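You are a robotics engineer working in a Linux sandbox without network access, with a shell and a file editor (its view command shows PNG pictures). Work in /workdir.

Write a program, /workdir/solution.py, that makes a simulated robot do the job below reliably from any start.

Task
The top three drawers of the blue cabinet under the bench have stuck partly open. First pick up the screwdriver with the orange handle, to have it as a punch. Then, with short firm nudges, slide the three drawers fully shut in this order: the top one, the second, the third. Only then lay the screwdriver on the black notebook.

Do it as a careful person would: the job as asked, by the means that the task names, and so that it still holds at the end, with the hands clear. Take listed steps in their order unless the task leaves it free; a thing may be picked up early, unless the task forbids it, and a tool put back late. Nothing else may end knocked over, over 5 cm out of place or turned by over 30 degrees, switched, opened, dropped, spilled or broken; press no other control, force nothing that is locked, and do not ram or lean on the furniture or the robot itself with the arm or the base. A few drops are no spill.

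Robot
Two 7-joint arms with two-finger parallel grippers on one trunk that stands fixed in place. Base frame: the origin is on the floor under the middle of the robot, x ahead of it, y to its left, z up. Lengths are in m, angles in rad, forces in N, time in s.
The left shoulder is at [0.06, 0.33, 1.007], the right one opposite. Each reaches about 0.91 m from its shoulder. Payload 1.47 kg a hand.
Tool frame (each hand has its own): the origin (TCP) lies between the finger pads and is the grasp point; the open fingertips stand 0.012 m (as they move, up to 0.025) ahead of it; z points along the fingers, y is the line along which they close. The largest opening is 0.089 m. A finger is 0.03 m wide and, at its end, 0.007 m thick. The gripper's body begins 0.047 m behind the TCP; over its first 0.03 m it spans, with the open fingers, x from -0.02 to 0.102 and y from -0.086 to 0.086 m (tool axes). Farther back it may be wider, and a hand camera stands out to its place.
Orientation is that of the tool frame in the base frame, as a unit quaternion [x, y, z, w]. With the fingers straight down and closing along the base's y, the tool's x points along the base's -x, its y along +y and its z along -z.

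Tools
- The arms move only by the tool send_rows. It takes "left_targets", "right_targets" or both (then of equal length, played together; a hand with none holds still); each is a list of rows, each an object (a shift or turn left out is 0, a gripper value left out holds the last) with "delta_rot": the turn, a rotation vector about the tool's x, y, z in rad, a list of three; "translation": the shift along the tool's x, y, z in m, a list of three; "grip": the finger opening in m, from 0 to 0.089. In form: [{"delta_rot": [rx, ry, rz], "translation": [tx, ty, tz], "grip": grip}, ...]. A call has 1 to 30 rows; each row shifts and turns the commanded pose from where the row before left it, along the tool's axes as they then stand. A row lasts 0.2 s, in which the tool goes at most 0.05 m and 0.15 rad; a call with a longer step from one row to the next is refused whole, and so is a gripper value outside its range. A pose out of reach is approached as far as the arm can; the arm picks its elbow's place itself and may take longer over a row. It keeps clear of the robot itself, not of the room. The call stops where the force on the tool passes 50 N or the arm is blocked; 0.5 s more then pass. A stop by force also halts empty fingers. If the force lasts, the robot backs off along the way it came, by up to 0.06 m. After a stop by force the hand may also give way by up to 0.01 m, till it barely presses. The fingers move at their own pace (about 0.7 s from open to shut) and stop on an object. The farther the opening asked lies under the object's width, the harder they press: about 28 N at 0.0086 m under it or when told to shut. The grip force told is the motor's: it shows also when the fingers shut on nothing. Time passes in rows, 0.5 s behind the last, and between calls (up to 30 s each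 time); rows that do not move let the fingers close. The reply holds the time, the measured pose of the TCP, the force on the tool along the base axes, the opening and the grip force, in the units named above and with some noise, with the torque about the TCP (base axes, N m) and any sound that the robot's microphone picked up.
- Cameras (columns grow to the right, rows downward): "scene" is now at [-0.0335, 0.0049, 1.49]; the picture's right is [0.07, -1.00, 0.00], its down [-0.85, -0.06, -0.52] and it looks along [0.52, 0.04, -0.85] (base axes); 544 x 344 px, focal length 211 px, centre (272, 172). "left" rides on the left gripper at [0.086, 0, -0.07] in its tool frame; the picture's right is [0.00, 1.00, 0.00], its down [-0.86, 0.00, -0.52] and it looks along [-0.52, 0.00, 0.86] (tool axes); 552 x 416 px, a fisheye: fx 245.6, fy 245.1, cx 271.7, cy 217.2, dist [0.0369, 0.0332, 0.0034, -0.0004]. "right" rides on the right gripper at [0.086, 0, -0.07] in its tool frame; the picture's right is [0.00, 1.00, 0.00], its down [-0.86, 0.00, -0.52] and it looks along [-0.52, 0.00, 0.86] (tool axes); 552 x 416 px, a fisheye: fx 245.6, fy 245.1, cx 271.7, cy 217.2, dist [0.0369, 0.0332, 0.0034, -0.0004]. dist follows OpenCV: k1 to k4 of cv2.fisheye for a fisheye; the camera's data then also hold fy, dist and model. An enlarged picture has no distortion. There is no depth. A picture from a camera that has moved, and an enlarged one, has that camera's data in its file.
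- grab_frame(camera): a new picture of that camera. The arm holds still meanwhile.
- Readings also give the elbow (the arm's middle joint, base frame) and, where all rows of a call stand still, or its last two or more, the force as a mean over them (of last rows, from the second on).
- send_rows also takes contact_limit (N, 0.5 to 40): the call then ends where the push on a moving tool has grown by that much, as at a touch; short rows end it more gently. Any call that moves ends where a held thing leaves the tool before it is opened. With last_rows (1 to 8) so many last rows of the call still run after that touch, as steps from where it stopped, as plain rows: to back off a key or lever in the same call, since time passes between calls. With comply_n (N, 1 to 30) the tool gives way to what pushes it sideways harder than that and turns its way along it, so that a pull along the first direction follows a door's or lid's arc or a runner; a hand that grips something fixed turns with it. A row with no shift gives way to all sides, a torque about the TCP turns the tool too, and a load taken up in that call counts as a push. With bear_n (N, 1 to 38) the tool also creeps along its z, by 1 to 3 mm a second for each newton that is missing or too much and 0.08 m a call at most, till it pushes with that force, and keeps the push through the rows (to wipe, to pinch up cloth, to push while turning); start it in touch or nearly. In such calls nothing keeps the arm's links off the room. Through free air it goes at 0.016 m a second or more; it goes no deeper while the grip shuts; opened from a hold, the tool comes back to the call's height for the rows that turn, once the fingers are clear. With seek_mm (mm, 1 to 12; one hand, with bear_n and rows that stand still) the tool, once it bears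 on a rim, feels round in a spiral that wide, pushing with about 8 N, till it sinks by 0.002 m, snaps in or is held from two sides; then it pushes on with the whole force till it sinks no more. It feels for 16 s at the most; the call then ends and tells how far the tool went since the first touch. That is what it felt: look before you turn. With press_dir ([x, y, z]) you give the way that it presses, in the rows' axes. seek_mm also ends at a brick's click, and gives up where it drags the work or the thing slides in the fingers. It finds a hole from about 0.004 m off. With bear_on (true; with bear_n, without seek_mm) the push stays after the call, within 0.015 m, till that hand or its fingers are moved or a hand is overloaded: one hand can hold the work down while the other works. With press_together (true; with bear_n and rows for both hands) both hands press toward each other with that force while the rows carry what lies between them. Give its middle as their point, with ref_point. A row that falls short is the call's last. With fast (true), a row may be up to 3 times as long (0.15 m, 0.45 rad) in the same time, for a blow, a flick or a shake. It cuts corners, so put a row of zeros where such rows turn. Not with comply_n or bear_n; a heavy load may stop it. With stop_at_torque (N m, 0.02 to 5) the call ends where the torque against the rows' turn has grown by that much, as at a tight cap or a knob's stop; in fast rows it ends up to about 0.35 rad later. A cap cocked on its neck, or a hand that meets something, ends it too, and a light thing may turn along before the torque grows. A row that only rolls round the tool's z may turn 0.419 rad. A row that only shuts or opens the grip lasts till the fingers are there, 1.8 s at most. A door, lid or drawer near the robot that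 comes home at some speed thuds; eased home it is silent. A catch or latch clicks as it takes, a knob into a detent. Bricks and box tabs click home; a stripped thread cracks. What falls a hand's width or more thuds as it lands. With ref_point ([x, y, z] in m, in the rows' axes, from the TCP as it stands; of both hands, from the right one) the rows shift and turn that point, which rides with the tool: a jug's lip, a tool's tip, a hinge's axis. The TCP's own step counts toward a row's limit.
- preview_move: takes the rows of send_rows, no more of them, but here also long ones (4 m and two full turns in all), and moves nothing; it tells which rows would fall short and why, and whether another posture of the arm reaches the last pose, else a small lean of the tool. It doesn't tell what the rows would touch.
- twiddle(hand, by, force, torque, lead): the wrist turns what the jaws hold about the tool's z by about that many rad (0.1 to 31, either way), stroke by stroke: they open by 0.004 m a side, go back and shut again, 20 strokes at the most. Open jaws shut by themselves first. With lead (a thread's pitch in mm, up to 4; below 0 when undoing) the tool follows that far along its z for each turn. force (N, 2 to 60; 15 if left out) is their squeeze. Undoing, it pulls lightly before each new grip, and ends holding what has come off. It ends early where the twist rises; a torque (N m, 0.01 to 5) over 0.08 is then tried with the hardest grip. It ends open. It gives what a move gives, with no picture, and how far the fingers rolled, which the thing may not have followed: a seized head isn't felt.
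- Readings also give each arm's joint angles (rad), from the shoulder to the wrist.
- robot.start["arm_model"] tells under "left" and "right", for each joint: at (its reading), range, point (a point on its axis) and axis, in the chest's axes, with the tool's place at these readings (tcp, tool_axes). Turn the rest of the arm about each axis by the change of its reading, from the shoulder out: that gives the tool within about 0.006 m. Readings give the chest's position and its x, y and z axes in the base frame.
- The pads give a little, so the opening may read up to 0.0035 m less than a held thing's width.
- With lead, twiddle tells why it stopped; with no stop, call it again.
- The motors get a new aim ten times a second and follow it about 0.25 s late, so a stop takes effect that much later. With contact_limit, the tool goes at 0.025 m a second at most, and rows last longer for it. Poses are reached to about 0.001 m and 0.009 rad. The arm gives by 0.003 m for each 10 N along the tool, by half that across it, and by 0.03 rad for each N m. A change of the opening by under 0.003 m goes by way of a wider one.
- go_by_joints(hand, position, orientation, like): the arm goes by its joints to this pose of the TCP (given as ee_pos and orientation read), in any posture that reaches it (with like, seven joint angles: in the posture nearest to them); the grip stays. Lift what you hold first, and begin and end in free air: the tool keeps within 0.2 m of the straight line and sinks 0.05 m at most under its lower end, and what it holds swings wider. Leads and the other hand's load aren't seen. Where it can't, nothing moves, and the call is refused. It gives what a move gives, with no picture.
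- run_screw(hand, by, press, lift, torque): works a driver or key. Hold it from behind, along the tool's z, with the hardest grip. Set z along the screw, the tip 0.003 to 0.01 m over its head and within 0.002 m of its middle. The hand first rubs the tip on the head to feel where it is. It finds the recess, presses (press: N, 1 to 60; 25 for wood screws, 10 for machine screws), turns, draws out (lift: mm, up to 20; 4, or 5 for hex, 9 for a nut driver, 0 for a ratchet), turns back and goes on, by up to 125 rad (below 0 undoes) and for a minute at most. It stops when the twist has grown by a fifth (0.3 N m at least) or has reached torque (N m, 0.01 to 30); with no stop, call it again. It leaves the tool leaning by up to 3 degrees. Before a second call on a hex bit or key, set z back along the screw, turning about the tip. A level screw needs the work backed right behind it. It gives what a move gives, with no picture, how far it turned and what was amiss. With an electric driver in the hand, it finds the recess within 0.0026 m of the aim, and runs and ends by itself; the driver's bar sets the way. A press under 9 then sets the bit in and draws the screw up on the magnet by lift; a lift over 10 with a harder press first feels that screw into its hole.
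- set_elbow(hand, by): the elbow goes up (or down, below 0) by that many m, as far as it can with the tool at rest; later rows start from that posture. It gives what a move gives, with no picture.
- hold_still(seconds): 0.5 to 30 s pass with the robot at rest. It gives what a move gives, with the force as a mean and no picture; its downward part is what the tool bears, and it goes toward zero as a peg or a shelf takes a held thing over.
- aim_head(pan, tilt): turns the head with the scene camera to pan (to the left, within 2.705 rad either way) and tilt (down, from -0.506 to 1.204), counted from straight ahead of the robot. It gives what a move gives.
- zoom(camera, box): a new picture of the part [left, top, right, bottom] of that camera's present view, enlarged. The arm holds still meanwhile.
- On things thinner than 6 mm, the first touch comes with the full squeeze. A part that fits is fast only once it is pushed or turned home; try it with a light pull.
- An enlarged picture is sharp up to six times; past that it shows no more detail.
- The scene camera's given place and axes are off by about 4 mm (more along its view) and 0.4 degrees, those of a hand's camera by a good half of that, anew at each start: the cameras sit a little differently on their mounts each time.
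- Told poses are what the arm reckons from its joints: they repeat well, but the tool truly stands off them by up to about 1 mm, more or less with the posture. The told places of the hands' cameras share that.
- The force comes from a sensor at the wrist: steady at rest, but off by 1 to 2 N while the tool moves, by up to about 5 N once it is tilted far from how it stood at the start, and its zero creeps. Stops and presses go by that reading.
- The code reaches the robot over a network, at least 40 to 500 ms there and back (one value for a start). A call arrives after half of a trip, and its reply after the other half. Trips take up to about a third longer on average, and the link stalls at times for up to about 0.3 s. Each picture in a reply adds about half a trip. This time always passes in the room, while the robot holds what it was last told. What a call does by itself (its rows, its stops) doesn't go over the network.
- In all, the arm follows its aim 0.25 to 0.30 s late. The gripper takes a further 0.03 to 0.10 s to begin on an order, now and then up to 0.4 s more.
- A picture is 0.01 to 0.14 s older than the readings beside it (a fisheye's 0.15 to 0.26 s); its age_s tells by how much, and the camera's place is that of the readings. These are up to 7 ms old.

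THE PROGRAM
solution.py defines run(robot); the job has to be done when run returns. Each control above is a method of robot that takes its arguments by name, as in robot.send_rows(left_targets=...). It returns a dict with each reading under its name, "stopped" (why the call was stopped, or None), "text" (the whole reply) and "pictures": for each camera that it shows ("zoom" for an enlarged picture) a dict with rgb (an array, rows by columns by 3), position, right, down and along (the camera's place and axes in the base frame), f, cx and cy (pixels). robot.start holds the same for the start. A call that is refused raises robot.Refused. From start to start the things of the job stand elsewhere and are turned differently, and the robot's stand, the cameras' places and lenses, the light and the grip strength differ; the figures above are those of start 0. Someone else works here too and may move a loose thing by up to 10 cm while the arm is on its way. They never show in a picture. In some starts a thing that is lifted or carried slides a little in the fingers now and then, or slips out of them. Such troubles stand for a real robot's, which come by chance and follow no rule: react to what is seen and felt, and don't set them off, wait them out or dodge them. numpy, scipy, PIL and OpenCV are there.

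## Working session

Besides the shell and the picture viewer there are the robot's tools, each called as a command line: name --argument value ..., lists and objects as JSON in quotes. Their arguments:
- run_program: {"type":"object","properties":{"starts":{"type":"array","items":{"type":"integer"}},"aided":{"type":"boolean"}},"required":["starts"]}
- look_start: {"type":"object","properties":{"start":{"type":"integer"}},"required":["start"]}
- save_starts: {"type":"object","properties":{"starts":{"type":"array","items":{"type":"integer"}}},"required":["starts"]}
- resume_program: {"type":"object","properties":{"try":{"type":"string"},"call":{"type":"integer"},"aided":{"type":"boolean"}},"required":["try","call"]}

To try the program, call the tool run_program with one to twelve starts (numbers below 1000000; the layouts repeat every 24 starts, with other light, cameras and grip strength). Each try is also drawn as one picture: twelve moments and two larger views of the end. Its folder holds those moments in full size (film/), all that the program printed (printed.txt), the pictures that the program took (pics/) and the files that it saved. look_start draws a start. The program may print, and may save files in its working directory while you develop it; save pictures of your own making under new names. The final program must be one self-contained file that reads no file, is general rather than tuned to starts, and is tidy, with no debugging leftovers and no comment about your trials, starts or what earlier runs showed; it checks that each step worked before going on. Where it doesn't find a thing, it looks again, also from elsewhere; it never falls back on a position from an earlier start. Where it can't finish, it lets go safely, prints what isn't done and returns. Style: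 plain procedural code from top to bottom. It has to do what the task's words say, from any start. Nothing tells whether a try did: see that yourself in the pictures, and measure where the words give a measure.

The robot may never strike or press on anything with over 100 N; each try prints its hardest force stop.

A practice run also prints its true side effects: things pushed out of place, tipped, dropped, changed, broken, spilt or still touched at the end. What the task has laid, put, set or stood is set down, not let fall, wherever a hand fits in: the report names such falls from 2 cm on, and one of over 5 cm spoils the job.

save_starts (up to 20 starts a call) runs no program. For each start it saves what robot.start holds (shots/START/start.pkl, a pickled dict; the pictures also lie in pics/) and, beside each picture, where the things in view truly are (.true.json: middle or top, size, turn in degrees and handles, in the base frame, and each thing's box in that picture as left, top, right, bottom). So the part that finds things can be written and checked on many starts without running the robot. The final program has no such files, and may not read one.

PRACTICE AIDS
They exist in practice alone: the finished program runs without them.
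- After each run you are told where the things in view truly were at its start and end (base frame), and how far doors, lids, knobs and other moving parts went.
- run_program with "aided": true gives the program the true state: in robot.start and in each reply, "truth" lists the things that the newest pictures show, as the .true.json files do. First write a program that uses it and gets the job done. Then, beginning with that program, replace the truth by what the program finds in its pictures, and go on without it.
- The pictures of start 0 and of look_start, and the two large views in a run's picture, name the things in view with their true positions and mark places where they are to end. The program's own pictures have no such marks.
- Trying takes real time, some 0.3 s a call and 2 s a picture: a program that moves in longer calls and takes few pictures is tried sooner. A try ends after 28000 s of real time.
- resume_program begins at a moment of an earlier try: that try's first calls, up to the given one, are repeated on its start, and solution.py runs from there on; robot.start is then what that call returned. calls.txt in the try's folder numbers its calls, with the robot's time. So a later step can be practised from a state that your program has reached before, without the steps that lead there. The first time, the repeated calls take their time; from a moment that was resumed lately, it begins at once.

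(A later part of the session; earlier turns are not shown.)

```bash
cd /workdir && cat src/c_plan.py
```

```text
# ---------------------------------------------------------------- planning

def joint_cost(arm, joints):
    """Grows toward the joints' limits and toward a stretched arm; infinite where they are too near."""
    room = np.minimum(joints - arm["range"][:, 0], arm["range"][:, 1] - joints).min(-1)
    cost = 3 * np.maximum(0.45 - room, 0) + 2 * np.maximum(1.1 - joints[..., 3], 0)
    return np.where((room > 0.12) & (joints[..., 3] > 0.65), cost, np.inf)


def clearance_cost(clear):
    return np.where(clear > MIN_CLEAR, 60 * np.maximum(GOOD_CLEAR - clear, 0), np.inf)


def rate_strokes(job, hand, starts, ends, rotations, balls, rooms, here):
    """Cost and first posture of straight moves of the tool. `rooms` holds the obstacles at points along them.

    With `here`, the arms' present postures count too; without, the other arm is taken to be out of the way.
    """
    arm = job["arms"][hand]
    first, reached = postures(arm, starts, rotations)
    costs = np.where(reached, 0.0, np.inf)
    joints = first.copy()
    for part, boxes in zip(np.linspace(0, 1, len(rooms)), rooms):
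        alive = np.nonzero(np.isfinite(costs))
        position = (starts + part * (ends - starts))[alive[0]]
        joints[alive], arrived = converge(arm, joints[alive], position, rotations[alive[0]], 6 if part else 1)
        swing = np.abs(joints[alive] - first[alive]).max(-1)
        cost = joint_cost(arm, joints[alive]) + 3 * np.maximum(swing - 0.5, 0)
        cost += clearance_cost(clearance(job, hand, joints[alive], balls, boxes, here))
        costs[alive] = np.maximum(costs[alive], np.where(arrived & (swing < 1.0), cost, np.inf))
    if here:
        costs += 0.2 * np.linalg.norm(first - joints_now(job, hand), axis=-1)
    return costs.min(1), first[np.arange(len(first)), costs.argmin(1)]


def best_stroke(job, hand, starts, ends, rotations, dislikes, balls, rooms, here):
    """The cheapest of these straight moves. They are tried in the order of their dislike, a batch at a time.

    After repeated setbacks the dislikes are shaken up, so that another move gets its turn.
    """
    dislikes = dislikes + job["random"].uniform(0, 0.7 * max(job["setbacks"] - 1, 0), len(dislikes))
    starts, ends = (np.broadcast_to(points, (len(rotations), 3)) for points in (starts, ends))
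    clear = np.minimum(*(box_clearance(boxes, hand_centres(balls, points, rotations), balls[:, 3], balls[:, 4])
                         for points, boxes in ((starts, rooms[0]), (ends, rooms[-1]))))
    wrists = ends - WRIST_BEHIND * rotations[..., 2]
    near = np.linalg.norm(wrists - job["arms"][hand]["point"][1], axis=-1) < WRIST_REACH
    bounds = np.where(near, dislikes + clearance_cost(clear), np.inf)
    order = np.argsort(bounds)[:np.isfinite(bounds).sum()]
    best = {"cost": np.inf}
    for batch in np.split(order, range(60, len(order), 60)):
        if not len(batch) or bounds[batch[0]] > best["cost"] - 0.4:
            break
        costs, joints = rate_strokes(job, hand, starts[batch], ends[batch], rotations[batch], balls, rooms, here)
        costs += dislikes[batch]
        if costs.min() < best["cost"]:
            index = batch[costs.argmin()]
            best = {"cost": costs.min(), "joints": joints[costs.argmin()], "index": index,
                    "start": starts[index], "end": ends[index], "rotation": rotations[index]}
    return best


def turned(axis, angles):
    return Rotation.from_rotvec(np.multiply.outer(angles, axis)).as_matrix()


def facing_down(yaw, tilt):
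    """Tool orientations with the camera looking toward `yaw` and the fingers tilted that way from straight down."""
    fingers, back = heading(yaw, np.pi / 2 - tilt), -heading(yaw, -tilt)
    return np.stack([back, np.cross(fingers, back), fingers], -1)


def plan_parking(job, hand):
    """A place high up at the arm's own side."""
    side = np.sign(job["arms"][hand]["point"][0][1])
    x, y, z, yaw = combinations((0.25, 0.15, 0.05), (0.66, 0.58, 0.74), (1.22, 1.12), (0.0, -0.8, 0.8))
    places = np.stack([x, side * y, z], -1)
    return best_stroke(job, hand, places, places, facing_down(yaw, 0.0), 0.01 * np.arange(len(x)),
                       balls_now(job, hand), [obstacles(job)], True)


def plan_overview(job, hand, along):
    """A place before the bench, near v = `along`, from where the camera sees the bench top and the pulls."""
    u, v, z, yaw, tilt = combinations((-0.25, -0.19, -0.31), np.linspace(-0.24, 0.24, 7), (1.25, 1.17),
                                      np.linspace(-0.6, 0.6, 5), (0.38, 0.2))
    rotations = facing_down(job["yaw"] + yaw, tilt)
    places = from_bench(job, u, along + v, z) - rotations @ CAMERA
    dislikes = 6 * np.abs(u + 0.25) + 6 * np.abs(v) + 4 * (1.25 - z) + 1.5 * np.abs(yaw) + 3 * (0.38 - tilt)
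    return best_stroke(job, hand, places, places, rotations, dislikes, balls_now(job, hand), [obstacles(job)], True)


def planned_hold(way, tilt, lean=0.0, along=0.0):
    """Hold for a grasp with the tip toward `way` along the tool's x, as deep as the bench lets the fingers go."""
    corners = FINGER_WIDE / 2 * abs(np.sin(tilt - REST_PITCH)) + (HELD_GAP[1] / 2 + 0.004) * np.abs(np.sin(lean))
    inside = (REST_HEIGHT - along * REST_PITCH - 0.0015 - corners) / (np.cos(tilt - REST_PITCH) * np.cos(lean))
    axis = np.array([way * np.cos(tilt), 0.0, np.sin(tilt)])
    return np.multiply.outer(FINGER_AHEAD - inside, UP) - np.multiply.outer(along, axis), axis


def deep_enough(hold):
    return hold[0][..., 2] < FINGER_AHEAD - 0.004


def approach_poses(hold, middles, axes, leans):
    """Where the tool hovers, where it ends and how it is turned when the screwdriver lies in these poses."""
    rotations = hand_rotation(hold[1], axes, leans)
    ends = middles - (rotations @ hold[0][..., None])[..., 0]
    return ends - HOVER * unit(rotations[..., 2] - UP), ends, rotations


def grasp_poses(lying, way, tilt, lean, along, twist):
    """The approach for a grasp `along` the handle. With a twist, the closing fingers turn the screwdriver that far."""
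    axes = heading(yaw_of(lying[1]) + twist, REST_PITCH)
    middles = lying[0] + np.asarray(along)[..., None] * (lying[1] - axes)
    return approach_poses(planned_hold(way, tilt, lean, along), middles, axes, lean)


def bench_rooms(job, touch=("bench", "notebook")):
    return [obstacles(job, touch)] * 2


def plan_pick(job, hand, way, tilt, lying, firm, here=False, limit=np.inf):
    """The approach to the lying screwdriver for this grasp, if there is one that is disliked less than `limit`.

    A firm grasp is square to the handle and deep enough to carry it by. Others reach farther, but only drag it.
    """
    rooms = bench_rooms(job) if on_notebook(job, lying[0]) else bench_rooms(job, ("bench",))
    best = {"cost": np.inf, "gap": WIDE_GAP}
    for gap, twists in ((WIDE_GAP, (0.0, -0.3, 0.3)), (NARROW_GAP, (0.0,)), (WIDEST_GAP, (-0.6, 0.6))):
        lean, along, twist = variants = combinations(LEANS, (0.0, -0.016, 0.016), twists)
        dislikes = (gap == NARROW_GAP) + 10 * np.abs(lean) + 100 * np.abs(along) + 9 * np.abs(twist)
        loose = (along != 0) | (twist != 0) | ~deep_enough(planned_hold(way, tilt, lean))
        dislikes[(dislikes > min(limit, best["cost"])) | (loose & firm)] = np.inf
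        plan = best_stroke(job, hand, *grasp_poses(lying, way, tilt, *variants), dislikes, hand_balls(gap), rooms, here)
        if plan["cost"] < best["cost"]:
            best = dict(plan, gap=gap, variant=variants[:, plan["index"]])
    return best


def plan_drag(job, hand, lying):
    """A short shift over the bench toward the arm, away from the instruments and clear of the notebook."""
    yaw, length = combinations(np.radians(np.arange(0, 360, 20)), (0.03, 0.06, 0.1))
    shifts = length[:, None] * heading(yaw)
    line = lying[0] + np.linspace(BUTT, TIP, 8)[:, None] * lying[1] + shifts[:, None]
    depth = to_bench(job, line)[..., 0]
    dislikes = (np.linalg.norm(lying[0] + shifts - job["arms"][hand]["point"][1], axis=-1)
                + 10 * np.maximum(0.05 - depth[:, :4].min(1), 0) + 2 * np.maximum(depth.max(1) - 0.2, 0)
                + 0.05 * on_notebook(job, line, -0.02).sum(1) + 0.1 * on_notebook(job, lying[0] + shifts, -0.05))
    return shifts[np.argmin(dislikes)]


def plan_nudges(job, hand, hold, drawer, here=False):
    """The stroke that takes the tip from just before a drawer's lip to where the lip is when it is shut.

    The two pads make a hinge about which the handle turns easily. So the push should have no lever about it,
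    and it had best stand upright, so that a turn about it cannot take the tip over or under the lip.
    """
    v, yaw, roll, pitch = combinations(np.linspace(-0.24, 0.24, 9), np.radians([0, -15, 15, -30, 30, -45, 45]),
                                       np.radians([0, -25, 25, -50, 50, -70, 70, -90, 90, -110, 110]),
                                       np.radians([0, -9, 9]))
    inward, leftward, _ = level_axes(job["yaw"]).T
    rotations = turned(inward, roll) @ turned(UP, yaw) @ turned(leftward, pitch) @ hand_rotation(hold[1], inward, 0.0)
    ends = from_bench(job, LIP_SHUT, v, LIP_MIDDLE[drawer]) - rotations @ tip_of(hold)
    starts = ends - (job["openings"][drawer] + STAND_OFF) * inward
    dislikes = np.abs(v) + 3 * yaw ** 2 + 1.5 * np.cos(roll) ** 2 + 7 * np.abs(pitch)
    rooms = []
    for left in (1.0, 0.5, 0.0):
        openings = job["openings"] * np.concatenate([np.zeros(drawer), [left], np.ones(len(DRAWERS) - drawer - 1)])
        rooms.append(obstacles(job, ("cabinet", *DRAWERS[:drawer + 1]), openings))
    balls = hand_balls(HELD_GAP[1], hold)
    balls[:-2, 4] = 0
    return best_stroke(job, hand, starts, ends, rotations, dislikes, balls, rooms, here)


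def plan_laying(job, hand, hold, here=False):
    """The approach that lays the screwdriver on the middle of the notebook, best along it."""
    long, wide, yaw, lean = combinations((0.0, -0.025, 0.025), (0.0, -0.02, 0.02),
                                         np.radians(np.arange(0, 360, 15)), LEANS)
    centres = job["book"][0] + np.stack([long, wide, np.zeros_like(long)], -1) @ level_axes(job["book"][1]).T
    axes = heading(job["book"][1] + yaw, REST_PITCH)
    middles = centres - MIDDLE * axes * [1, 1, 0] + REST_HEIGHT * UP
    overhang = (np.maximum(np.abs(long) + (TIP - MIDDLE) * np.abs(np.cos(yaw)) - BOOK_LONG / 2 + 0.01, 0)
                + np.maximum(np.abs(wide) + (TIP - MIDDLE) * np.abs(np.sin(yaw)) - BOOK_WIDE / 2 + 0.01, 0))
    dislikes = 60 * overhang + 12 * np.hypot(long, wide) + 8 * np.abs(lean)
    plan = best_stroke(job, hand, *approach_poses(hold, middles, axes, lean), dislikes,
                       hand_balls(NARROW_GAP, hold), bench_rooms(job), here)
    if "index" in plan:
        plan.update(lying=(middles[plan["index"]], axes[plan["index"]]), lean=lean[plan["index"]])
    return plan


def work_left(job, hand, hold):
    """Cost of the rest of the job with this hold; a part that needs a new grasp first costs a fixed sum."""
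    nudging = 0.0
    for drawer in np.flatnonzero(~job["shut"])[::-1]:
        nudging += plan_nudges(job, hand, hold, drawer)["cost"]
        if not np.isfinite(nudging):
            return 3 * REGRASP
    laying = plan_laying(job, hand, hold)["cost"]
    return min(nudging, REGRASP) + min(laying, 3 * REGRASP if job["shut"].all() else REGRASP)


def grasps():
    """All grasps as (dislike, hand, way, tilt), the squarest first."""
    return sorted((7 * tilt ** 2, hand, way, REST_PITCH + tilt) for hand in HANDS for way in (-1, 1)
                  for tilt in np.radians([0, -15, 15, -28, 28, -40, 40, -50, 50]))


def rate_picks(job, firm):
    """The grasps that reach the screwdriver without being far worse than the best, as (cost, grasp)."""
    picks, limit = [], np.inf
    for dislike, *grasp in grasps():
        picks.append((dislike + plan_pick(job, *grasp, job["lying"], firm, limit=limit - dislike)["cost"], grasp))
        limit = min(limit, picks[-1][0] + 5)
    return sorted(pick for pick in picks if pick[0] < limit)


def choose_grasp(job):
    """The firm grasp that makes the pick and the rest of the job cheapest; None if none reaches."""
    best = (np.inf, None)
    for cost, (hand, way, tilt) in rate_picks(job, firm=True):
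        if cost < best[0]:
            best = min(best, (cost + work_left(job, hand, planned_hold(way, tilt)), (hand, way, tilt)))
    return best[1]


def free_places(job):
    """Poses in which the screwdriver lies on the bench, clear of its edge, the instruments and the notebook."""
    u, v, yaw = combinations((0.05, 0.09, 0.13, 0.18), np.linspace(-0.5, 0.5, 11), np.radians(np.arange(0, 360, 30)))
    middles, axes = from_bench(job, u, v, BENCH_TOP + REST_HEIGHT), heading(job["yaw"] + yaw, REST_PITCH)
    line = middles[:, None] + np.linspace(BUTT, TIP, 6)[:, None] * axes[:, None]
    depth = to_bench(job, line)[..., 0]
    free = (depth.min(1) > 0.02) & (depth.max(1) < 0.24) & ~np.any(on_notebook(job, line, -0.055), axis=-1)
    return middles[free], axes[free]


def plan_resting(job, hand, hold, again):
    """The approach that sets the screwdriver on a free part of the bench; with `again`, for the best new grasp."""
    middles, axes = free_places(job)
    place, lean = np.repeat(np.arange(len(middles)), len(LEANS)), np.tile(LEANS, len(middles))
    middles, axes, rooms = middles[place], axes[place], bench_rooms(job)
    strokes, balls = approach_poses(hold, middles, axes, lean), hand_balls(NARROW_GAP, hold)
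    dislikes = 8 * np.abs(lean) + 10 * np.abs(to_bench(job, middles)[:, 0] - 0.11)
    if again:
        costs = dislikes + rate_strokes(job, hand, *strokes, balls, rooms, True)[0]
        costs, best = costs.reshape(-1, len(LEANS)).min(1)[place] + 10 * np.abs(lean), (np.inf, 0)
        for dislike, taker, way, tilt in grasps():
            new = planned_hold(way, tilt, lean)
            pick = best_stroke(job, taker, *approach_poses(new, middles, axes, lean),
                               np.where(deep_enough(new) & (dislike + costs < best[0]), dislike + costs, np.inf),
                               hand_balls(WIDE_GAP), rooms, False)
            if pick["cost"] < best[0]:
                best = min(best, (pick["cost"] + work_left(job, taker, planned_hold(way, tilt)), pick["index"]))
        dislikes += 3 * REGRASP * (place != place[best[1]])
    plan = best_stroke(job, hand, *strokes, dislikes, balls, rooms, True)
    if "index" in plan:
        plan.update(lying=(middles[plan["index"]], axes[plan["index"]]), lean=lean[plan["index"]])
    return plan


def plan_path(job, hand, goal):
    """Postures that lead to the goal through free air, if possible without a detour toward the instruments."""
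    arm, balls, boxes = job["arms"][hand], balls_now(job, hand), obstacles(job)
    ends = np.array([joints_now(job, hand), goal])
    centres = np.concatenate([arm_centres(arm, ends), hand_centres(balls, *tool_pose(arm, ends))], -2)
    depth = max(to_bench(job, centres)[..., 0].max() + 0.12, 0.08)
    behind = (job["origin"], level_axes(job["yaw"]), np.array([depth, -3, 0]), np.array([3, 3, 3]), False)
    for room, margin in (([*boxes, behind], GOOD_CLEAR), (boxes, GOOD_CLEAR), (boxes, 2 * MIN_CLEAR)):
        path = search_path(job, hand, ends, room, margin)
        if path is not None:
            return path
    return []


def search_path(job, hand, ends, boxes, margin):
    """A path between two postures: two random trees are grown toward each other, then the way is shortened."""
    arm, balls, random = job["arms"][hand], balls_now(job, hand), job["random"]
    at_ends = clearance(job, hand, ends, balls, boxes) - 0.003

    def reach(start, target):
        line = np.linspace(start, target, int(np.linalg.norm(target - start) / 0.05) + 2)
        needed = (at_ends + 0.08 * np.linalg.norm(line[:, None] - ends, axis=-1)).min(-1)
        blocked = clearance(job, hand, line, balls, boxes) < np.minimum(needed, margin)
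        return line[max(np.argmax(blocked) - 2, 0)] if blocked.any() else target

    def grow(tree, target):
        parent = int(np.argmin(np.linalg.norm(np.array([branch[-1] for branch in tree]) - target, axis=1)))
        tree.append(tree[parent] + [reach(tree[parent][-1], target)])
        return tree[-1][-1]

    trees = ([[ends[0]]], [[ends[1]]])
    low, high = arm["range"].T + [[0.15], [-0.15]]
    low[3] = 0.65
    for attempt in range(600):
        side = attempt % 2
        seed = trees[side][random.integers(len(trees[side]))][-1]
        target = np.clip(seed + random.normal(size=7) * random.uniform(0.1, 0.7), low, high) if attempt else ends[0]
        newest = grow(trees[side], target)
        if np.array_equal(grow(trees[1 - side], newest), newest):
            break
    else:
        return None
    path = trees[0][-1] + trees[1][-1][-2::-1]
    for _ in range(60 if attempt else 0):
        i, j = sorted(random.choice(len(path) - 1, 2, replace=False))
        cut = [path[k] + random.uniform() * (path[k + 1] - path[k]) for k in (i, j)]
        if np.array_equal(reach(*cut), cut[1]):
            path = path[:i + 1] + cut + path[j + 1:]
    steps = [path[0]]
    while len(path) > 1:
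        path = path[next((k for k in range(len(path) - 1, 1, -1)
                          if np.array_equal(reach(path[0], path[k]), path[k])), 1):]
        steps += straight_steps(arm, steps[-1], path[0])
    return steps[1:]


def straight_steps(arm, start, end):
    """Halve a move by joints until the tool goes nearly straight and tilts evenly in each piece.

    The robot evens out the tilt on its way, which in a longer piece would take the wrist off the checked path.
    """
    places, rotations = tool_pose(arm, np.linspace(start, end, 9))
    stray = np.linalg.norm(places - np.linspace(places[0], places[-1], 9), axis=1).max()
    sink = places[[0, -1], 2].min() - places[:, 2].min()
    ups = UP @ rotations
    sway = np.linalg.norm(ups - unit(np.linspace(ups[0], ups[-1], 9)), axis=1).max()
    if stray < 0.06 and sink < 0.03 and sway < 0.03 and np.abs(end - start).max() < 1.5:
        return [end]
    return straight_steps(arm, start, (start + end) / 2) + straight_steps(arm, (start + end) / 2, end)
```

```bash
cd /workdir && cat src/d_move.py src/e_steps.py src/z_dev.py
```

```text
# ---------------------------------------------------------------- moving

def command(job, control, **arguments):
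    """Call a control of the robot, keep its readings, and notice a lost screwdriver or an unwanted stop."""
    try:
        job["reading"] = reply = control(**arguments)
    except job["robot"].Refused as refusal:
        raise Refusal(f"a move was refused ({refusal})") from refusal
    if job["holder"] and not HELD_GAP[0] < reply[job["holder"] + "_finger_gap"] < HELD_GAP[1]:
        job["holder"] = None
        raise Setback("the screwdriver slipped out of the fingers")
    if reply["stopped"] and "contact_limit" not in arguments and "left the tool" not in reply["stopped"]:
        raise Setback(f"a move was {reply['stopped']}")
    return reply


def send(job, hand, rows, **options):
    return command(job, job["robot"].send_rows, **{hand + "_targets": rows}, **options)


def set_grip(job, hand, gap):
    return send(job, hand, [{"grip": gap}])


def slide(job, hand, position, rotation=None, step=0.02, **options):
    """Move the tool along a straight line; gives the robot's reply."""
    place, now = pose_now(job, hand)
    turn = Rotation.from_matrix(now.T @ (now if rotation is None else rotation)).as_rotvec()
    count = min(30, 1 + int(max(np.linalg.norm(position - place) / step, np.linalg.norm(turn) / 0.08)))
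    rows = [{"translation": ((position - place) @ now @ turned(turn, row / count) / count).tolist(),
             "delta_rot": (turn / count).tolist()} for row in range(count)]
    return send(job, hand, rows, **options)


def go_to(job, hand, joints, halvings=3):
    """Go to a posture by the joints. Where the robot refuses, go by halves, and slide the tool over a short piece."""
    position, rotation = tool_pose(job["arms"][hand], joints)
    try:
        command(job, job["robot"].go_by_joints, hand=hand, position=position.tolist(),
                orientation=Rotation.from_matrix(rotation).as_quat().tolist(), like=joints.tolist())
    except Refusal:
        now = joints_now(job, hand)
        if np.abs(joints - now).max() < 0.45:
            slide(job, hand, position, rotation)
        elif halvings:
            go_to(job, hand, (now + joints) / 2, halvings - 1)
            go_to(job, hand, joints, halvings - 1)


def travel(job, hand, plan):
    """Take an arm through free air to the first posture of a plan."""
    if not np.isfinite(plan["cost"]):
        raise Setback(f"the {hand} arm has no free posture for its next move")
    arm = job["arms"][hand]
    for _ in range(5):
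        if np.abs(joints_now(job, hand) - plan["joints"]).max() < 0.05:
            return
        for joints in plan_path(job, hand, plan["joints"]):
            go_to(job, hand, joints)
            if np.abs(arm_centres(arm, joints_now(job, hand)) - arm_centres(arm, joints)).max() > 0.025:
                break
        else:
            if np.linalg.norm(pose_now(job, hand)[0] - plan["start"]) < 0.01:
                return
    raise Setback(f"the {hand} arm found no way to its next place")


def park(job, hand):
    if abs(pose_now(job, hand)[0][1]) < 0.56 or pose_now(job, hand)[0][2] < 1.1:
        travel(job, hand, plan_parking(job, hand))


def look(job, hand):
    return job["robot"].grab_frame(camera=hand)["pictures"][hand]


# ---------------------------------------------------------------- the steps of the job

def find_workplace(job):
    """Find the bench's edge and the cabinet; if they are not in view, swing the hands' cameras about."""
    if find_bench(job, [job["robot"].start["pictures"][hand] for hand in HANDS]):
        return
    for yaw, tilt in ((0.0, 0.3), (0.5, 0.0), (-0.5, 0.0), (0.0, -0.3)):
        for hand in HANDS:
            slide(job, hand, pose_now(job, hand)[0], facing_down(yaw, tilt))
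        if find_bench(job, [look(job, hand) for hand in HANDS]):
            return
    raise Stuck("the bench and the cabinet were not found")


def overview(job, hand, along, wanted):
    """Look over the bench from before it, and note where the wanted things are. Tells which were seen."""
    park(job, OTHER[hand])
    travel(job, hand, plan_overview(job, hand, along))
    picture = look(job, hand)
    refine_edge(job, [picture])
    seen = set()
    for name, find in (("book", find_notebook), ("lying", find_screwdriver), ("openings", find_openings)):
        found = find(job, picture) if name in wanted else None
        if found is not None:
            job[name] = found
            seen.add(name)
    if "openings" in seen:
        job["centred"] = job["centred"] or centre_cabinet(job, picture, job["openings"][0])
        job["shut"] &= job["openings"] < 0.02
        job["openings"] = np.where(job["shut"], 0.0, np.maximum(job["openings"], 0.0))
    return seen


def survey(job, *wanted):
    """Look from one place after another until all that is wanted has been seen."""
    missing = set(wanted)
    for along in (0.05, 0.3, -0.2, 0.15, -0.08, 0.42, -0.35):
        side = from_bench(job, -0.25, along, 0.0)[1]
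        if job["holder"]:
            job["hand"] = job["holder"]
        elif job["hand"] is None or abs(side) > 0.25:
            job["hand"] = "left" if side > 0 else "right"
        try:
            missing -= overview(job, job["hand"], along, wanted)
        except Setback as setback:
            print(f"Looking from elsewhere: {setback}.")
        if not missing:
            return
    names = {"openings": "the drawers' pulls", "book": "the notebook", "lying": "the screwdriver"}
    raise Stuck(" and ".join(names[name] for name in sorted(missing)) + " could not be found")


def see_hold(job, needed=True):
    """Measure how the screwdriver sits in the fingers now."""
    hand = job["holder"]
    for _ in range(2):
        hold = find_hold(job, look(job, hand), hand, job["hold"])
        if hold is not None:
            job["hold"] = (hold[0] + job["bias"], hold[1])
            return
        command(job, job["robot"].hold_still, seconds=0.5)
    if needed:
        raise Setback("the handle is not to be made out in the fingers")


def same_pose(first, second, distance, angle):
    return np.linalg.norm(first[0] - second[0]) < distance and first[1] @ second[1] > np.cos(angle)


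def rise_and_look(job, hand, position):
    slide(job, hand, position)
    job["lying"] = find_screwdriver(job, look(job, hand))


def reach_handle(job, grasp, firm):
    """Bring the open fingers down round the handle. Gives the plan, with the screwdriver's pose as seen from near."""
    hand = job["hand"] = grasp[0]
    lying, job["lying"] = job["lying"], None
    park(job, OTHER[hand])
    plan = plan_pick(job, *grasp, lying, firm, here=True)
    set_grip(job, hand, plan["gap"])
    travel(job, hand, plan)
    seen = find_screwdriver(job, look(job, hand))
    if seen is None or not same_pose(seen, lying, 0.02, 0.2):
        job["lying"] = seen
        raise Setback("the screwdriver is not where it was")

    above, grip, rotation = grasp_poses(seen, *grasp[1:], *plan["variant"])
    slide(job, hand, above + 0.4 * (grip - above), rotation)
    slide(job, hand, grip, rotation, contact_limit=6)
    there, shares, _ = fit_lying(job, look(job, hand), seen[0], yaw_of(seen[1]))
    down = np.linalg.norm(pose_now(job, hand)[0] - grip) < 0.005
    if not (down and max(shares) > 0.7 and same_pose(there, seen, 0.01, 0.15)):
        rise_and_look(job, hand, above)
        raise Setback("the fingers did not come down round the handle")
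    return dict(plan, lying=seen, start=above, end=grip)


def drag_nearer(job):
    """Where no firm grasp reaches the screwdriver, pinch it anyhow and draw it over the bench to a better place."""
    picks = rate_picks(job, firm=False)
    if not picks:
        job["lying"] = None
        raise Setback("no grasp reaches the screwdriver")
    grasp = picks[0][1]
    hand, plan = grasp[0], reach_handle(job, grasp, firm=False)
    if set_grip(job, hand, 0.0)[hand + "_finger_gap"] > HELD_GAP[0]:
        slide(job, hand, plan["end"] + plan_drag(job, hand, plan["lying"]) + 0.002 * UP, step=0.005, contact_limit=8)
    set_grip(job, hand, plan["gap"])
    rise_and_look(job, hand, pose_now(job, hand)[0] + plan["start"] - plan["end"])


def pick_up(job, grasp):
    """Take the screwdriver by its grip, and lift it if it sits in the fingers as planned."""
    hand, plan = grasp[0], reach_handle(job, grasp, firm=True)
    planned, hold = planned_hold(*grasp[1:], plan["variant"][0]), None
    if HELD_GAP[0] < set_grip(job, hand, 0.0)[hand + "_finger_gap"] < HELD_GAP[1]:
        hold = find_hold(job, look(job, hand), hand, planned)
    if hold is None or not same_pose(hold, planned, 0.011, 0.15):
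        set_grip(job, hand, plan["gap"])
        rise_and_look(job, hand, plan["start"])
        raise Setback("the fingers did not close squarely on the handle")
    # The handle still lies on the bench, so an error in its height is the camera's and is taken out from now on.
    position, rotation = pose_now(job, hand)
    error = np.clip(plan["lying"][0] - position - rotation @ hold[0], -0.007, 0.007)[2]
    job["holder"], job["hold"], job["bias"] = hand, hold, error * rotation[2] * [1, 0, 1]
    slide(job, hand, plan["start"])
    see_hold(job)


def nudge(job, hand, length):
    """One short push toward the cabinet and back off the lip; a faster one would set the drawer's contents rolling."""
    inward = heading(job["yaw"]) @ pose_now(job, hand)[1]
    push = (DRAW_BACK + length) / 2
    return send(job, hand, [{"translation": (step * inward).tolist()} for step in (push, push, 0.0, -DRAW_BACK)])


def nudge_home(job, plan, drawer):
    """Nudge a drawer along the planned stroke; ends early if the screwdriver has shifted too far for that plan."""
    hand, inward, rotation = job["holder"], heading(job["yaw"]), plan["rotation"]
    home = plan["end"] + rotation @ tip_of(job["hold"])

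    def tool_place(short):
        return home - short * inward - rotation @ tip_of(job["hold"])

    nudges = int(np.ceil(max(job["openings"][drawer] - EASE, 0.0) / NUDGE))
    stops = np.linspace(job["openings"][drawer], EASE, nudges + 1)
    heard = ""
    for before, after in zip(stops, stops[1:]):
        see_hold(job)
        if np.linalg.norm(tool_place(0.0) - plan["end"]) > 0.015:
            return
        slide(job, hand, tool_place(before + DRAW_BACK), rotation)
        heard += nudge(job, hand, before - after)["text"]
        job["openings"][drawer] = after
    slide(job, hand, tool_place(EASE), rotation)
    touch = slide(job, hand, tool_place(-2 * EASE), rotation, step=0.0015, contact_limit=5)
    felt = touch["stopped"] and np.linalg.norm(tool_place(0.0) - pose_now(job, hand)[0]) < 0.012
    if not (felt or "click" in heard + touch["text"]):
        raise Setback(f"the {DRAWERS[drawer]} drawer was neither felt nor heard to come home")
    job["openings"][drawer], job["shut"][drawer] = 0.0, True


def shut_drawer(job):
    """Bring the tip before the highest open drawer and nudge it. Gives False if this hold cannot do it."""
    hand, drawer = job["holder"], int(np.argmin(job["shut"]))
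    plan = plan_nudges(job, hand, job["hold"], drawer, here=True)
    if not np.isfinite(plan["cost"]) or abs(job["hold"][1][2]) > 0.85:
        return False
    travel(job, hand, plan)
    try:
        nudge_home(job, plan, drawer)
    except Setback as setback:
        slide(job, hand, plan["start"], plan["rotation"])
        survey(job, "openings")
        raise setback
    slide(job, hand, pose_now(job, hand)[0] - 0.03 * heading(job["yaw"]))
    return True


def set_down(job, plan):
    """From above its place, lower the screwdriver until it rests, let go and rise."""
    hand = job["holder"]
    above, rest, rotation = approach_poses(job["hold"], *plan["lying"], plan["lean"])
    slide(job, hand, rest + 0.25 * (above - rest), rotation)
    stopped = slide(job, hand, rest - 0.011 * UP, rotation, step=0.002, contact_limit=4)["stopped"]
    if not stopped or pose_now(job, hand)[0][2] > rest[2] + 0.015:
        slide(job, hand, above)
        raise Setback("the screwdriver did not come to rest where it should")
    job["holder"] = None
    set_grip(job, hand, NARROW_GAP)
    rise_and_look(job, hand, above)


def rest_on_bench(job, again=True):
    """Set the screwdriver on a free part of the bench; with `again`, where a better grasp can take it."""
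    plan = plan_resting(job, job["holder"], job["hold"], again)
    travel(job, job["holder"], plan)
    see_hold(job, needed=False)
    set_down(job, plan)


def lay_on_notebook(job):
    """Lay the screwdriver on the notebook. Gives False if this hold cannot do it."""
    hand = job["holder"]
    plan = plan_laying(job, hand, job["hold"], here=True)
    if not np.isfinite(plan["cost"]):
        return False
    travel(job, hand, plan)
    planned, hold = job["book"], job["hold"]
    seen = find_notebook(job, look(job, hand))
    if seen is None:
        survey(job, "book")
        raise Setback("the notebook is not where it was")
    job["book"] = seen
    see_hold(job)
    if (np.linalg.norm(seen[0] - planned[0]) > 0.025 or abs(np.sin(seen[1] - planned[1])) > 0.2
            or not same_pose(hold, job["hold"], 0.012, 0.12)):
        raise Setback("the notebook or the screwdriver has shifted")
    plan["lying"] = (plan["lying"][0] + seen[0] - planned[0], plan["lying"][1])
    set_down(job, plan)
    return True


def lies_on_notebook(job):
    """Take the hand away and look. From afar the screwdriver's ends look alike, so the near view gives its direction."""
    near = job["lying"]
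    survey(job, "book", "lying")
    if near is not None and np.linalg.norm(near[0] - job["lying"][0]) < 0.03:
        job["lying"] = near
    grip, axis = job["lying"]
    return on_notebook(job, grip) and on_notebook(job, grip + MIDDLE * axis, 0.03)


def next_step(job):
    """Do whatever comes next; gives True when the job is seen to be done."""
    if job["holder"] is None:
        if job["lying"] is None:
            survey(job, "book", "lying")
        grasp = choose_grasp(job)
        if grasp is None:
            drag_nearer(job)
        else:
            pick_up(job, grasp)
    elif not job["shut"].all():
        if job["setbacks"] == 3 or not shut_drawer(job):
            rest_on_bench(job)
        elif job["shut"].all():
            survey(job, "openings", "book")
    elif not lay_on_notebook(job):
        rest_on_bench(job)
    else:
        return lies_on_notebook(job)
    return False


def work(job):
    """Take step after step until the job is done; after a setback, go on from how things then stand."""
    find_workplace(job)
    survey(job, "openings", "book", "lying")
    for _ in range(40):
        try:
            if next_step(job):
                return
            job["setbacks"] = 0
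        except Setback as setback:
            print(f"Trying again: {setback}.")
            job["setbacks"] += 1
            if job["setbacks"] > 6:
                break
    raise Stuck("too many steps went wrong")


def let_go(job):
    """Set the screwdriver down on the bench, if it is held, and take that hand away."""
    for _ in range(3):
        hand = job["holder"]
        if hand is None:
            return
        try:
            rest_on_bench(job, again=False)
            park(job, hand)
        except Setback as setback:
            print(f"While letting go: {setback}.")


def run(robot):
    job = {"robot": robot, "reading": robot.start, "arms": {hand: build_arm(robot.start, hand) for hand in HANDS},
           "random": np.random.default_rng(0), "setbacks": 0, "hand": None, "centred": False,
           "openings": np.full(len(DRAWERS), 0.14), "shut": np.zeros(len(DRAWERS), bool),
           "book": None, "lying": None, "holder": None, "hold": None, "bias": None}
    try:
        work(job)
    except (Stuck, Setback) as reason:
        let_go(job)
        undone = [f"shutting the {name} drawer" for name, shut in zip(DRAWERS, job["shut"]) if not shut]
        print(f"Stopped, as {reason}. Not done: {', '.join(undone + ['laying the screwdriver on the notebook'])}.")
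    else:
        print("Done: the three drawers are shut and the screwdriver lies on the notebook.")


# ================================================================ development only
import pickle, time
np.set_printoptions(precision=3, suppress=True, linewidth=200)
DEV = {"n": 0}
import builtins
def log(text):
    with open("log.txt", "a") as f: f.write(text + "\n")
def print(text):
    builtins.print(text); log(">>> " + text)
def dev_truth(reply):
    return {t["name"]: t for t in reply.get("truth", [])}
def look(job, hand):
    reply = job["robot"].grab_frame(camera=hand)
    DEV["n"] += 1; DEV["truth"] = dev_truth(reply)
    import sys
    who = sys._getframe(1).f_code.co_name
    keep = {k: v for k, v in job.items() if k not in ("robot", "random")}
    keep["reading"] = {k: v for k, v in job["reading"].items() if k not in ("pictures",)}
    pic = dict(reply["pictures"][hand]); pic["rgb"] = cv2.imencode(".png", pic["rgb"])[1]
    pickle.dump({"job": keep, "hand": hand, "picture": pic, "truth": DEV["truth"], "who": who}, open(f"look_{DEV['n']:03d}_{who}.pkl", "wb"))
    return reply["pictures"][hand]
def dev_wrap(name, after):
    inner = globals()[name]
    def outer(*a, **k):
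        t = time.process_time(); r = inner(*a, **k)
        try: text = after(r, *a, **k)
        except Exception as e: text = f"dev error {e!r}"
        if text is not None: log(f"[{a[0]['reading']['clock']:6.1f} #{DEV['n']}] {name} {text} ({time.process_time() - t:.1f}s)")
        return r
    globals()[name] = outer
def dev_sd():
    t = DEV.get("truth", {}).get("cross screwdriver")
    if t is None: return None
    g, c = np.array(t["handles"][0]), np.array(t["centre"])
    return g, c, t
def dev_hold(r, job, picture, hand, guess):
    if r is None: return "None"
    p, R = pose_now(job, hand); text = f"mid {(r[0]+(0 if job["holder"] is None else job["bias"]))*1000} pitch {np.degrees(np.arcsin(r[1][2])):.1f}"
    if dev_sd():
        g, c, t = dev_sd(); a = unit(c - g)
        text += f" true mid {(g - p) @ R*1000} pitch {np.degrees(np.arcsin((a @ R)[2]) + REST_PITCH):.1f} y {(a @ R)[1]:.2f} " + " ".join(f"{x['now']}" for n, x in DEV["truth"].items() if "drawer" in n)
    return text
def dev_lying(r, job, picture):
    if r is None: return "None"
    text = f"{to_bench(job, r[0])} {np.degrees(yaw_of(r[1])):.0f}"
    if dev_sd():
        g, c, t = dev_sd(); text += f" err {(r[0] - g) * 1000} {np.degrees(wrap(yaw_of(r[1]) - np.radians(t['yaw']))):.1f}"
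    return text
def dev_book(r, job, picture):
    if r is None: return "None"
    text = f"{to_bench(job, r[0])} {np.degrees(r[1]):.0f}"
    t = DEV.get("truth", {}).get("notebook")
    if t: text += f" err {(r[0] - t['centre'])[:2] * 1000} {(np.degrees(r[1]) - t['yaw']) % 180 - 90:.1f}"
    return text
def dev_plan(r, job, hand, *a, **k):
    return f"{hand} cost {r['cost']:.2f} {r.get('start')} q {r.get('joints')}" if k.get("here", True) and (k.get("here") or len(a) < 2 or a[-1] is True or a[-1] is False) else None
def dev_command(r, job, control, **a):
    if "like" in a:
        e = joints_now(job, a["hand"]) - a["like"]
        arm = job["arms"][a["hand"]]; d = np.abs(arm_centres(arm, joints_now(job, a["hand"])) - arm_centres(arm, np.array(a["like"]))).max()
        return f"joints {a['hand']} off {np.abs(e).max():.3f} {d:.3f} {np.array(a['like'])} {r['stopped'] or ''}"
    h = "left" if "left_targets" in a else "right"
    if r["stopped"] or "heard" in r["text"] or "contact_limit" in a:
        return f"{h} {to_bench(job, pose_now(job, h)[0])} F {r[h + '_contact_force']} gap {r[h + '_finger_gap']} {(r['stopped'] or '')[:18]} {r['text'][r['text'].find('heard'):][:40].splitlines()[0] if 'heard' in r['text'] else ''}"
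dev_wrap("find_hold", dev_hold); dev_wrap("find_screwdriver", dev_lying); dev_wrap("find_notebook", dev_book)
dev_wrap("find_openings", lambda r, job, p: f"{r} eye {to_bench(job, p['position'])} origin {job['origin']} yaw {np.degrees(job['yaw']):.2f}")
dev_wrap("centre_cabinet", lambda r, job, *a: f"{r} origin {job['origin']}")
dev_wrap("choose_grasp", lambda r, job: f"{r}")
dev_wrap("search_path", lambda r, job, hand, ends, boxes, margin: f"{hand} FAILED {len(boxes)} {margin}" if r is None else None)
dev_wrap("plan_pick", lambda r, job, *a, **k: f"{r['cost']:.2f} gap {r.get('gap')} variant {r.get('variant')}" if k.get("here") else None)
dev_wrap("fit_lying", lambda r, job, p, *a: f"{dev_lying(r[0], job, p)} shares {np.array(r[1])}" if __import__("sys")._getframe(2).f_code.co_name == "reach_handle" else None)
dev_wrap("travel", lambda r, job, hand, plan: f"{hand} cost {plan['cost']:.2f} at {to_bench(job, plan['start'])} q {plan['joints']}")
dev_wrap("command", dev_command)
dev_wrap("go_to", lambda r, job, hand, joints, halvings=3: f"halved {halvings}" if halvings < 3 else None)
def dev_nudges(r, job, hand, hold, drawer, here=False):
    if here and "index" in r:
        R = level_axes(job["yaw"]).T @ r["rotation"]
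        return f"{drawer} cost {r['cost']:.2f} axis {R @ hold[1]} fingers {R[:, 2]} hinge load {np.cross(R @ hold[1], R[:, 1])[0]:.2f}"
dev_wrap("plan_nudges", dev_nudges)
dev_wrap("plan_drag", lambda r, job, hand, lying: f"{hand} shift {r @ level_axes(job['yaw'])}")
dev_wrap("drag_nearer", lambda r, job: f"done, now {None if job['lying'] is None else to_bench(job, job['lying'][0])}")
```

```bash
cd /workdir && cat dev.py t_data.py lg.sh mont.py build.sh && ls runs | tail -30 && ls runs/029_start40 | head -80
```

```text
import glob,pickle,sys,time
exec(''.join(open(f'/workdir/src/{n}.py').read() for n in ('a_model','b_see','c_plan')))
np.set_printoptions(precision=3,suppress=True,linewidth=190)
def load(f):
    d=pickle.load(open(f,'rb')); d['picture']['rgb']=cv2.imdecode(d['picture']['rgb'],cv2.IMREAD_COLOR); d['job']['random']=np.random.default_rng(0); d['job'].setdefault('setbacks',0); return d
def overlay(picture,pose,scale=4,box=None):
    img=cv2.resize(picture['rgb'],None,fx=scale,fy=scale,interpolation=cv2.INTER_CUBIC).copy()
    ring = np.linspace(0, 2 * np.pi, 30, endpoint=False)[:, None, None]
    middle,axis=pose; across=unit(np.cross(axis,picture['position']-middle)); allp=[]
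    for o,outl in HANDLE_PARTS:
        along,radius=np.array(outl).T[...,None]
        P=middle+along*axis+radius*(np.cos(ring)*across+np.sin(ring)*np.cross(axis,across))
        px=(project(picture,P)[0].reshape(-1,2)+0.5)*scale-0.5; allp.append(px)
        cv2.polylines(img,[cv2.convexHull(np.round(px).astype(np.int32))],True,(0,255,0) if o else (0,120,255),1,cv2.LINE_AA)
    t=(project(picture,middle+TIP*axis)[0]+0.5)*scale; cv2.circle(img,tuple(int(x) for x in t),5,(255,0,255),1); allp.append(t[None])
    a=np.concatenate(allp); lo=np.maximum(a.min(0)-80,0).astype(int); hi=(a.max(0)+80).astype(int)
    return img[lo[1]:hi[1],lo[0]:hi[0]]
def save(name,img): cv2.imwrite(name,np.ascontiguousarray(img[...,::-1]))
exec(open("dev.py").read())
pat=sys.argv[1]; what=sys.argv[2]
for f in sorted(sum((glob.glob(f'runs/{p}/look*') for p in pat.split(',')),[])):
    d=load(f); job,pic,T,who=d['job'],d['picture'],d['truth'],d['who']; name=f[5:].replace('_start','/').replace('look_','')[:-4]
    sd=T.get('cross screwdriver')
    if what=='sd' and not job['holder'] and who!='see_hold':
        r=find_screwdriver(job,pic)
        if r is None: print(name,'None',sd and sd['handles'])
        elif sd:
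            e=(r[0]-sd['handles'][0])*1000; a=np.degrees(wrap(yaw_of(r[1])-np.radians(sd['yaw'])))
            if len(sys.argv)>3 or np.abs(e).max()>(8 if who=='overview' else 3.5) or abs(a)>(5 if who=='overview' else 2): print(name,e,round(a,1))
        else: print(name,'FALSE',r)
    if what=='open' and who=='overview':
        refine_edge(job,[pic]); r=find_openings(job,pic); t=np.array([T[k+' drawer cabinet drawer']['now'] if k+' drawer cabinet drawer' in T else np.nan for k in DRAWERS])
        if r is None or not np.nanmax(np.abs(r-t))<0.005 or len(sys.argv)>3: print(name,r,t,to_bench(job,pic['position']))
    if what=='book' and who in('overview','lay_on_notebook'):
        r=find_notebook(job,pic); t=T.get('notebook')
        if r is None: print(name,'None')
        elif t:
            e=(r[0]-t['centre'])[:2]*1000; a=(np.degrees(r[1])-t['yaw'])%180-90
            if len(sys.argv)>3 or np.abs(e).max()>(18 if who=='overview' else 6) or abs(a)>4: print(name,e,round(a,1))
        else: print(name,'FALSE',r)
    if what=='hold' and who=='see_hold' and sd:
        p,R=pose_now(job,d['hand']); g,c=np.array(sd['handles'][0]),np.array(sd['centre']); a=unit(c-g)@R; m=(g-p)@R
        way=np.sign(job['hold'][1][0]); pt=np.arctan2(a[2],way*a[0])+REST_PITCH
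        r=find_hold(job,pic,d['hand'],job['hold'])
        if r is None: print(name,'None',m*1000,np.degrees(pt).round())
        else:
            ta=unit(np.array([way*np.cos(pt),a[1],np.sin(pt)])); e=tip_of(r)-tip_of((m,ta))
            print(name,int(way),f'pitch {np.degrees(pt):.0f} err {np.degrees(np.arctan2(r[1][2],way*r[1][0])-pt):.1f}',((r[0]-m)*1000).round(1),f'tip along {e@ta*1000:.1f} across {e@np.cross(ta,[0,way,0])*1000:.1f} side {e[1]*1000:.1f} ({tip_of((m,ta))[1]*1000:.1f})')
#!/bin/sh
grep -v 'command joints\|plan_path' /workdir/runs/$1/log.txt | sed 's/  */ /g; s/np.float64//' | cut -c1-170
import sys
from PIL import Image, ImageDraw
def mont(files,out,cols=3,w=None):
    ims=[Image.open(f).convert('RGB') for f in files]
    if w: ims=[im.resize((w,int(im.height*w/im.width)),Image.LANCZOS) for im in ims]
    W=max(i.width for i in ims);H=max(i.height for i in ims)
    M=Image.new('RGB',(W*min(cols,len(ims)),H*((len(ims)+cols-1)//cols)))
    for k,(im,f) in enumerate(zip(ims,files)):
        ImageDraw.Draw(im).text((3,3),'/'.join(f.split('/')[-3:]),fill='yellow'); M.paste(im,(W*(k%cols),H*(k//cols)))
    M.save(out)
if __name__=='__main__':
    a=sys.argv[1:]; mont(a[3:],a[0],int(a[1]),int(a[2]) or None)
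#!/bin/sh
cd /workdir
cat src/a_model.py src/b_see.py src/c_plan.py src/d_move.py src/e_steps.py > solution.py
[ "$1" = dev ] && cat src/z_dev.py >> solution.py
python3 -c "import ast;ast.parse(open('solution.py').read())"; wc -l solution.py
022_start12
023_start12
024_start12
025_start12
026_start12
027_start12
028_start24
028_start25
028_start26
028_start27
028_start28
028_start29
028_start30
028_start31
028_start32
028_start33
028_start34
028_start36
029_start30
029_start35
029_start37
029_start38
029_start39
029_start40
029_start42
029_start43
029_start46
029_start47
029_start51
029_start54
calls.txt
film
film.png
log.txt
look_001_overview.pkl
look_002_reach_handle.pkl
look_003_reach_handle.pkl
look_004_pick_up.pkl
look_005_see_hold.pkl
look_006_see_hold.pkl
look_007_see_hold.pkl
look_008_see_hold.pkl
look_009_see_hold.pkl
look_010_see_hold.pkl
look_011_see_hold.pkl
look_012_see_hold.pkl
look_013_see_hold.pkl
look_014_see_hold.pkl
look_015_see_hold.pkl
look_016_see_hold.pkl
look_017_see_hold.pkl
look_018_overview.pkl
look_019_see_hold.pkl
look_020_overview.pkl
look_021_see_hold.pkl
look_022_see_hold.pkl
look_023_overview.pkl
look_024_see_hold.pkl
look_025_overview.pkl
look_026_see_hold.pkl
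look_027_overview.pkl
look_028_see_hold.pkl
look_029_rise_and_look.pkl
look_030_reach_handle.pkl
look_031_reach_handle.pkl
look_032_pick_up.pkl
look_033_see_hold.pkl
look_034_see_hold.pkl
look_035_overview.pkl
look_036_lay_on_notebook.pkl
look_037_see_hold.pkl
look_038_rise_and_look.pkl
look_039_overview.pkl
pics
printed.txt
solution.py
```

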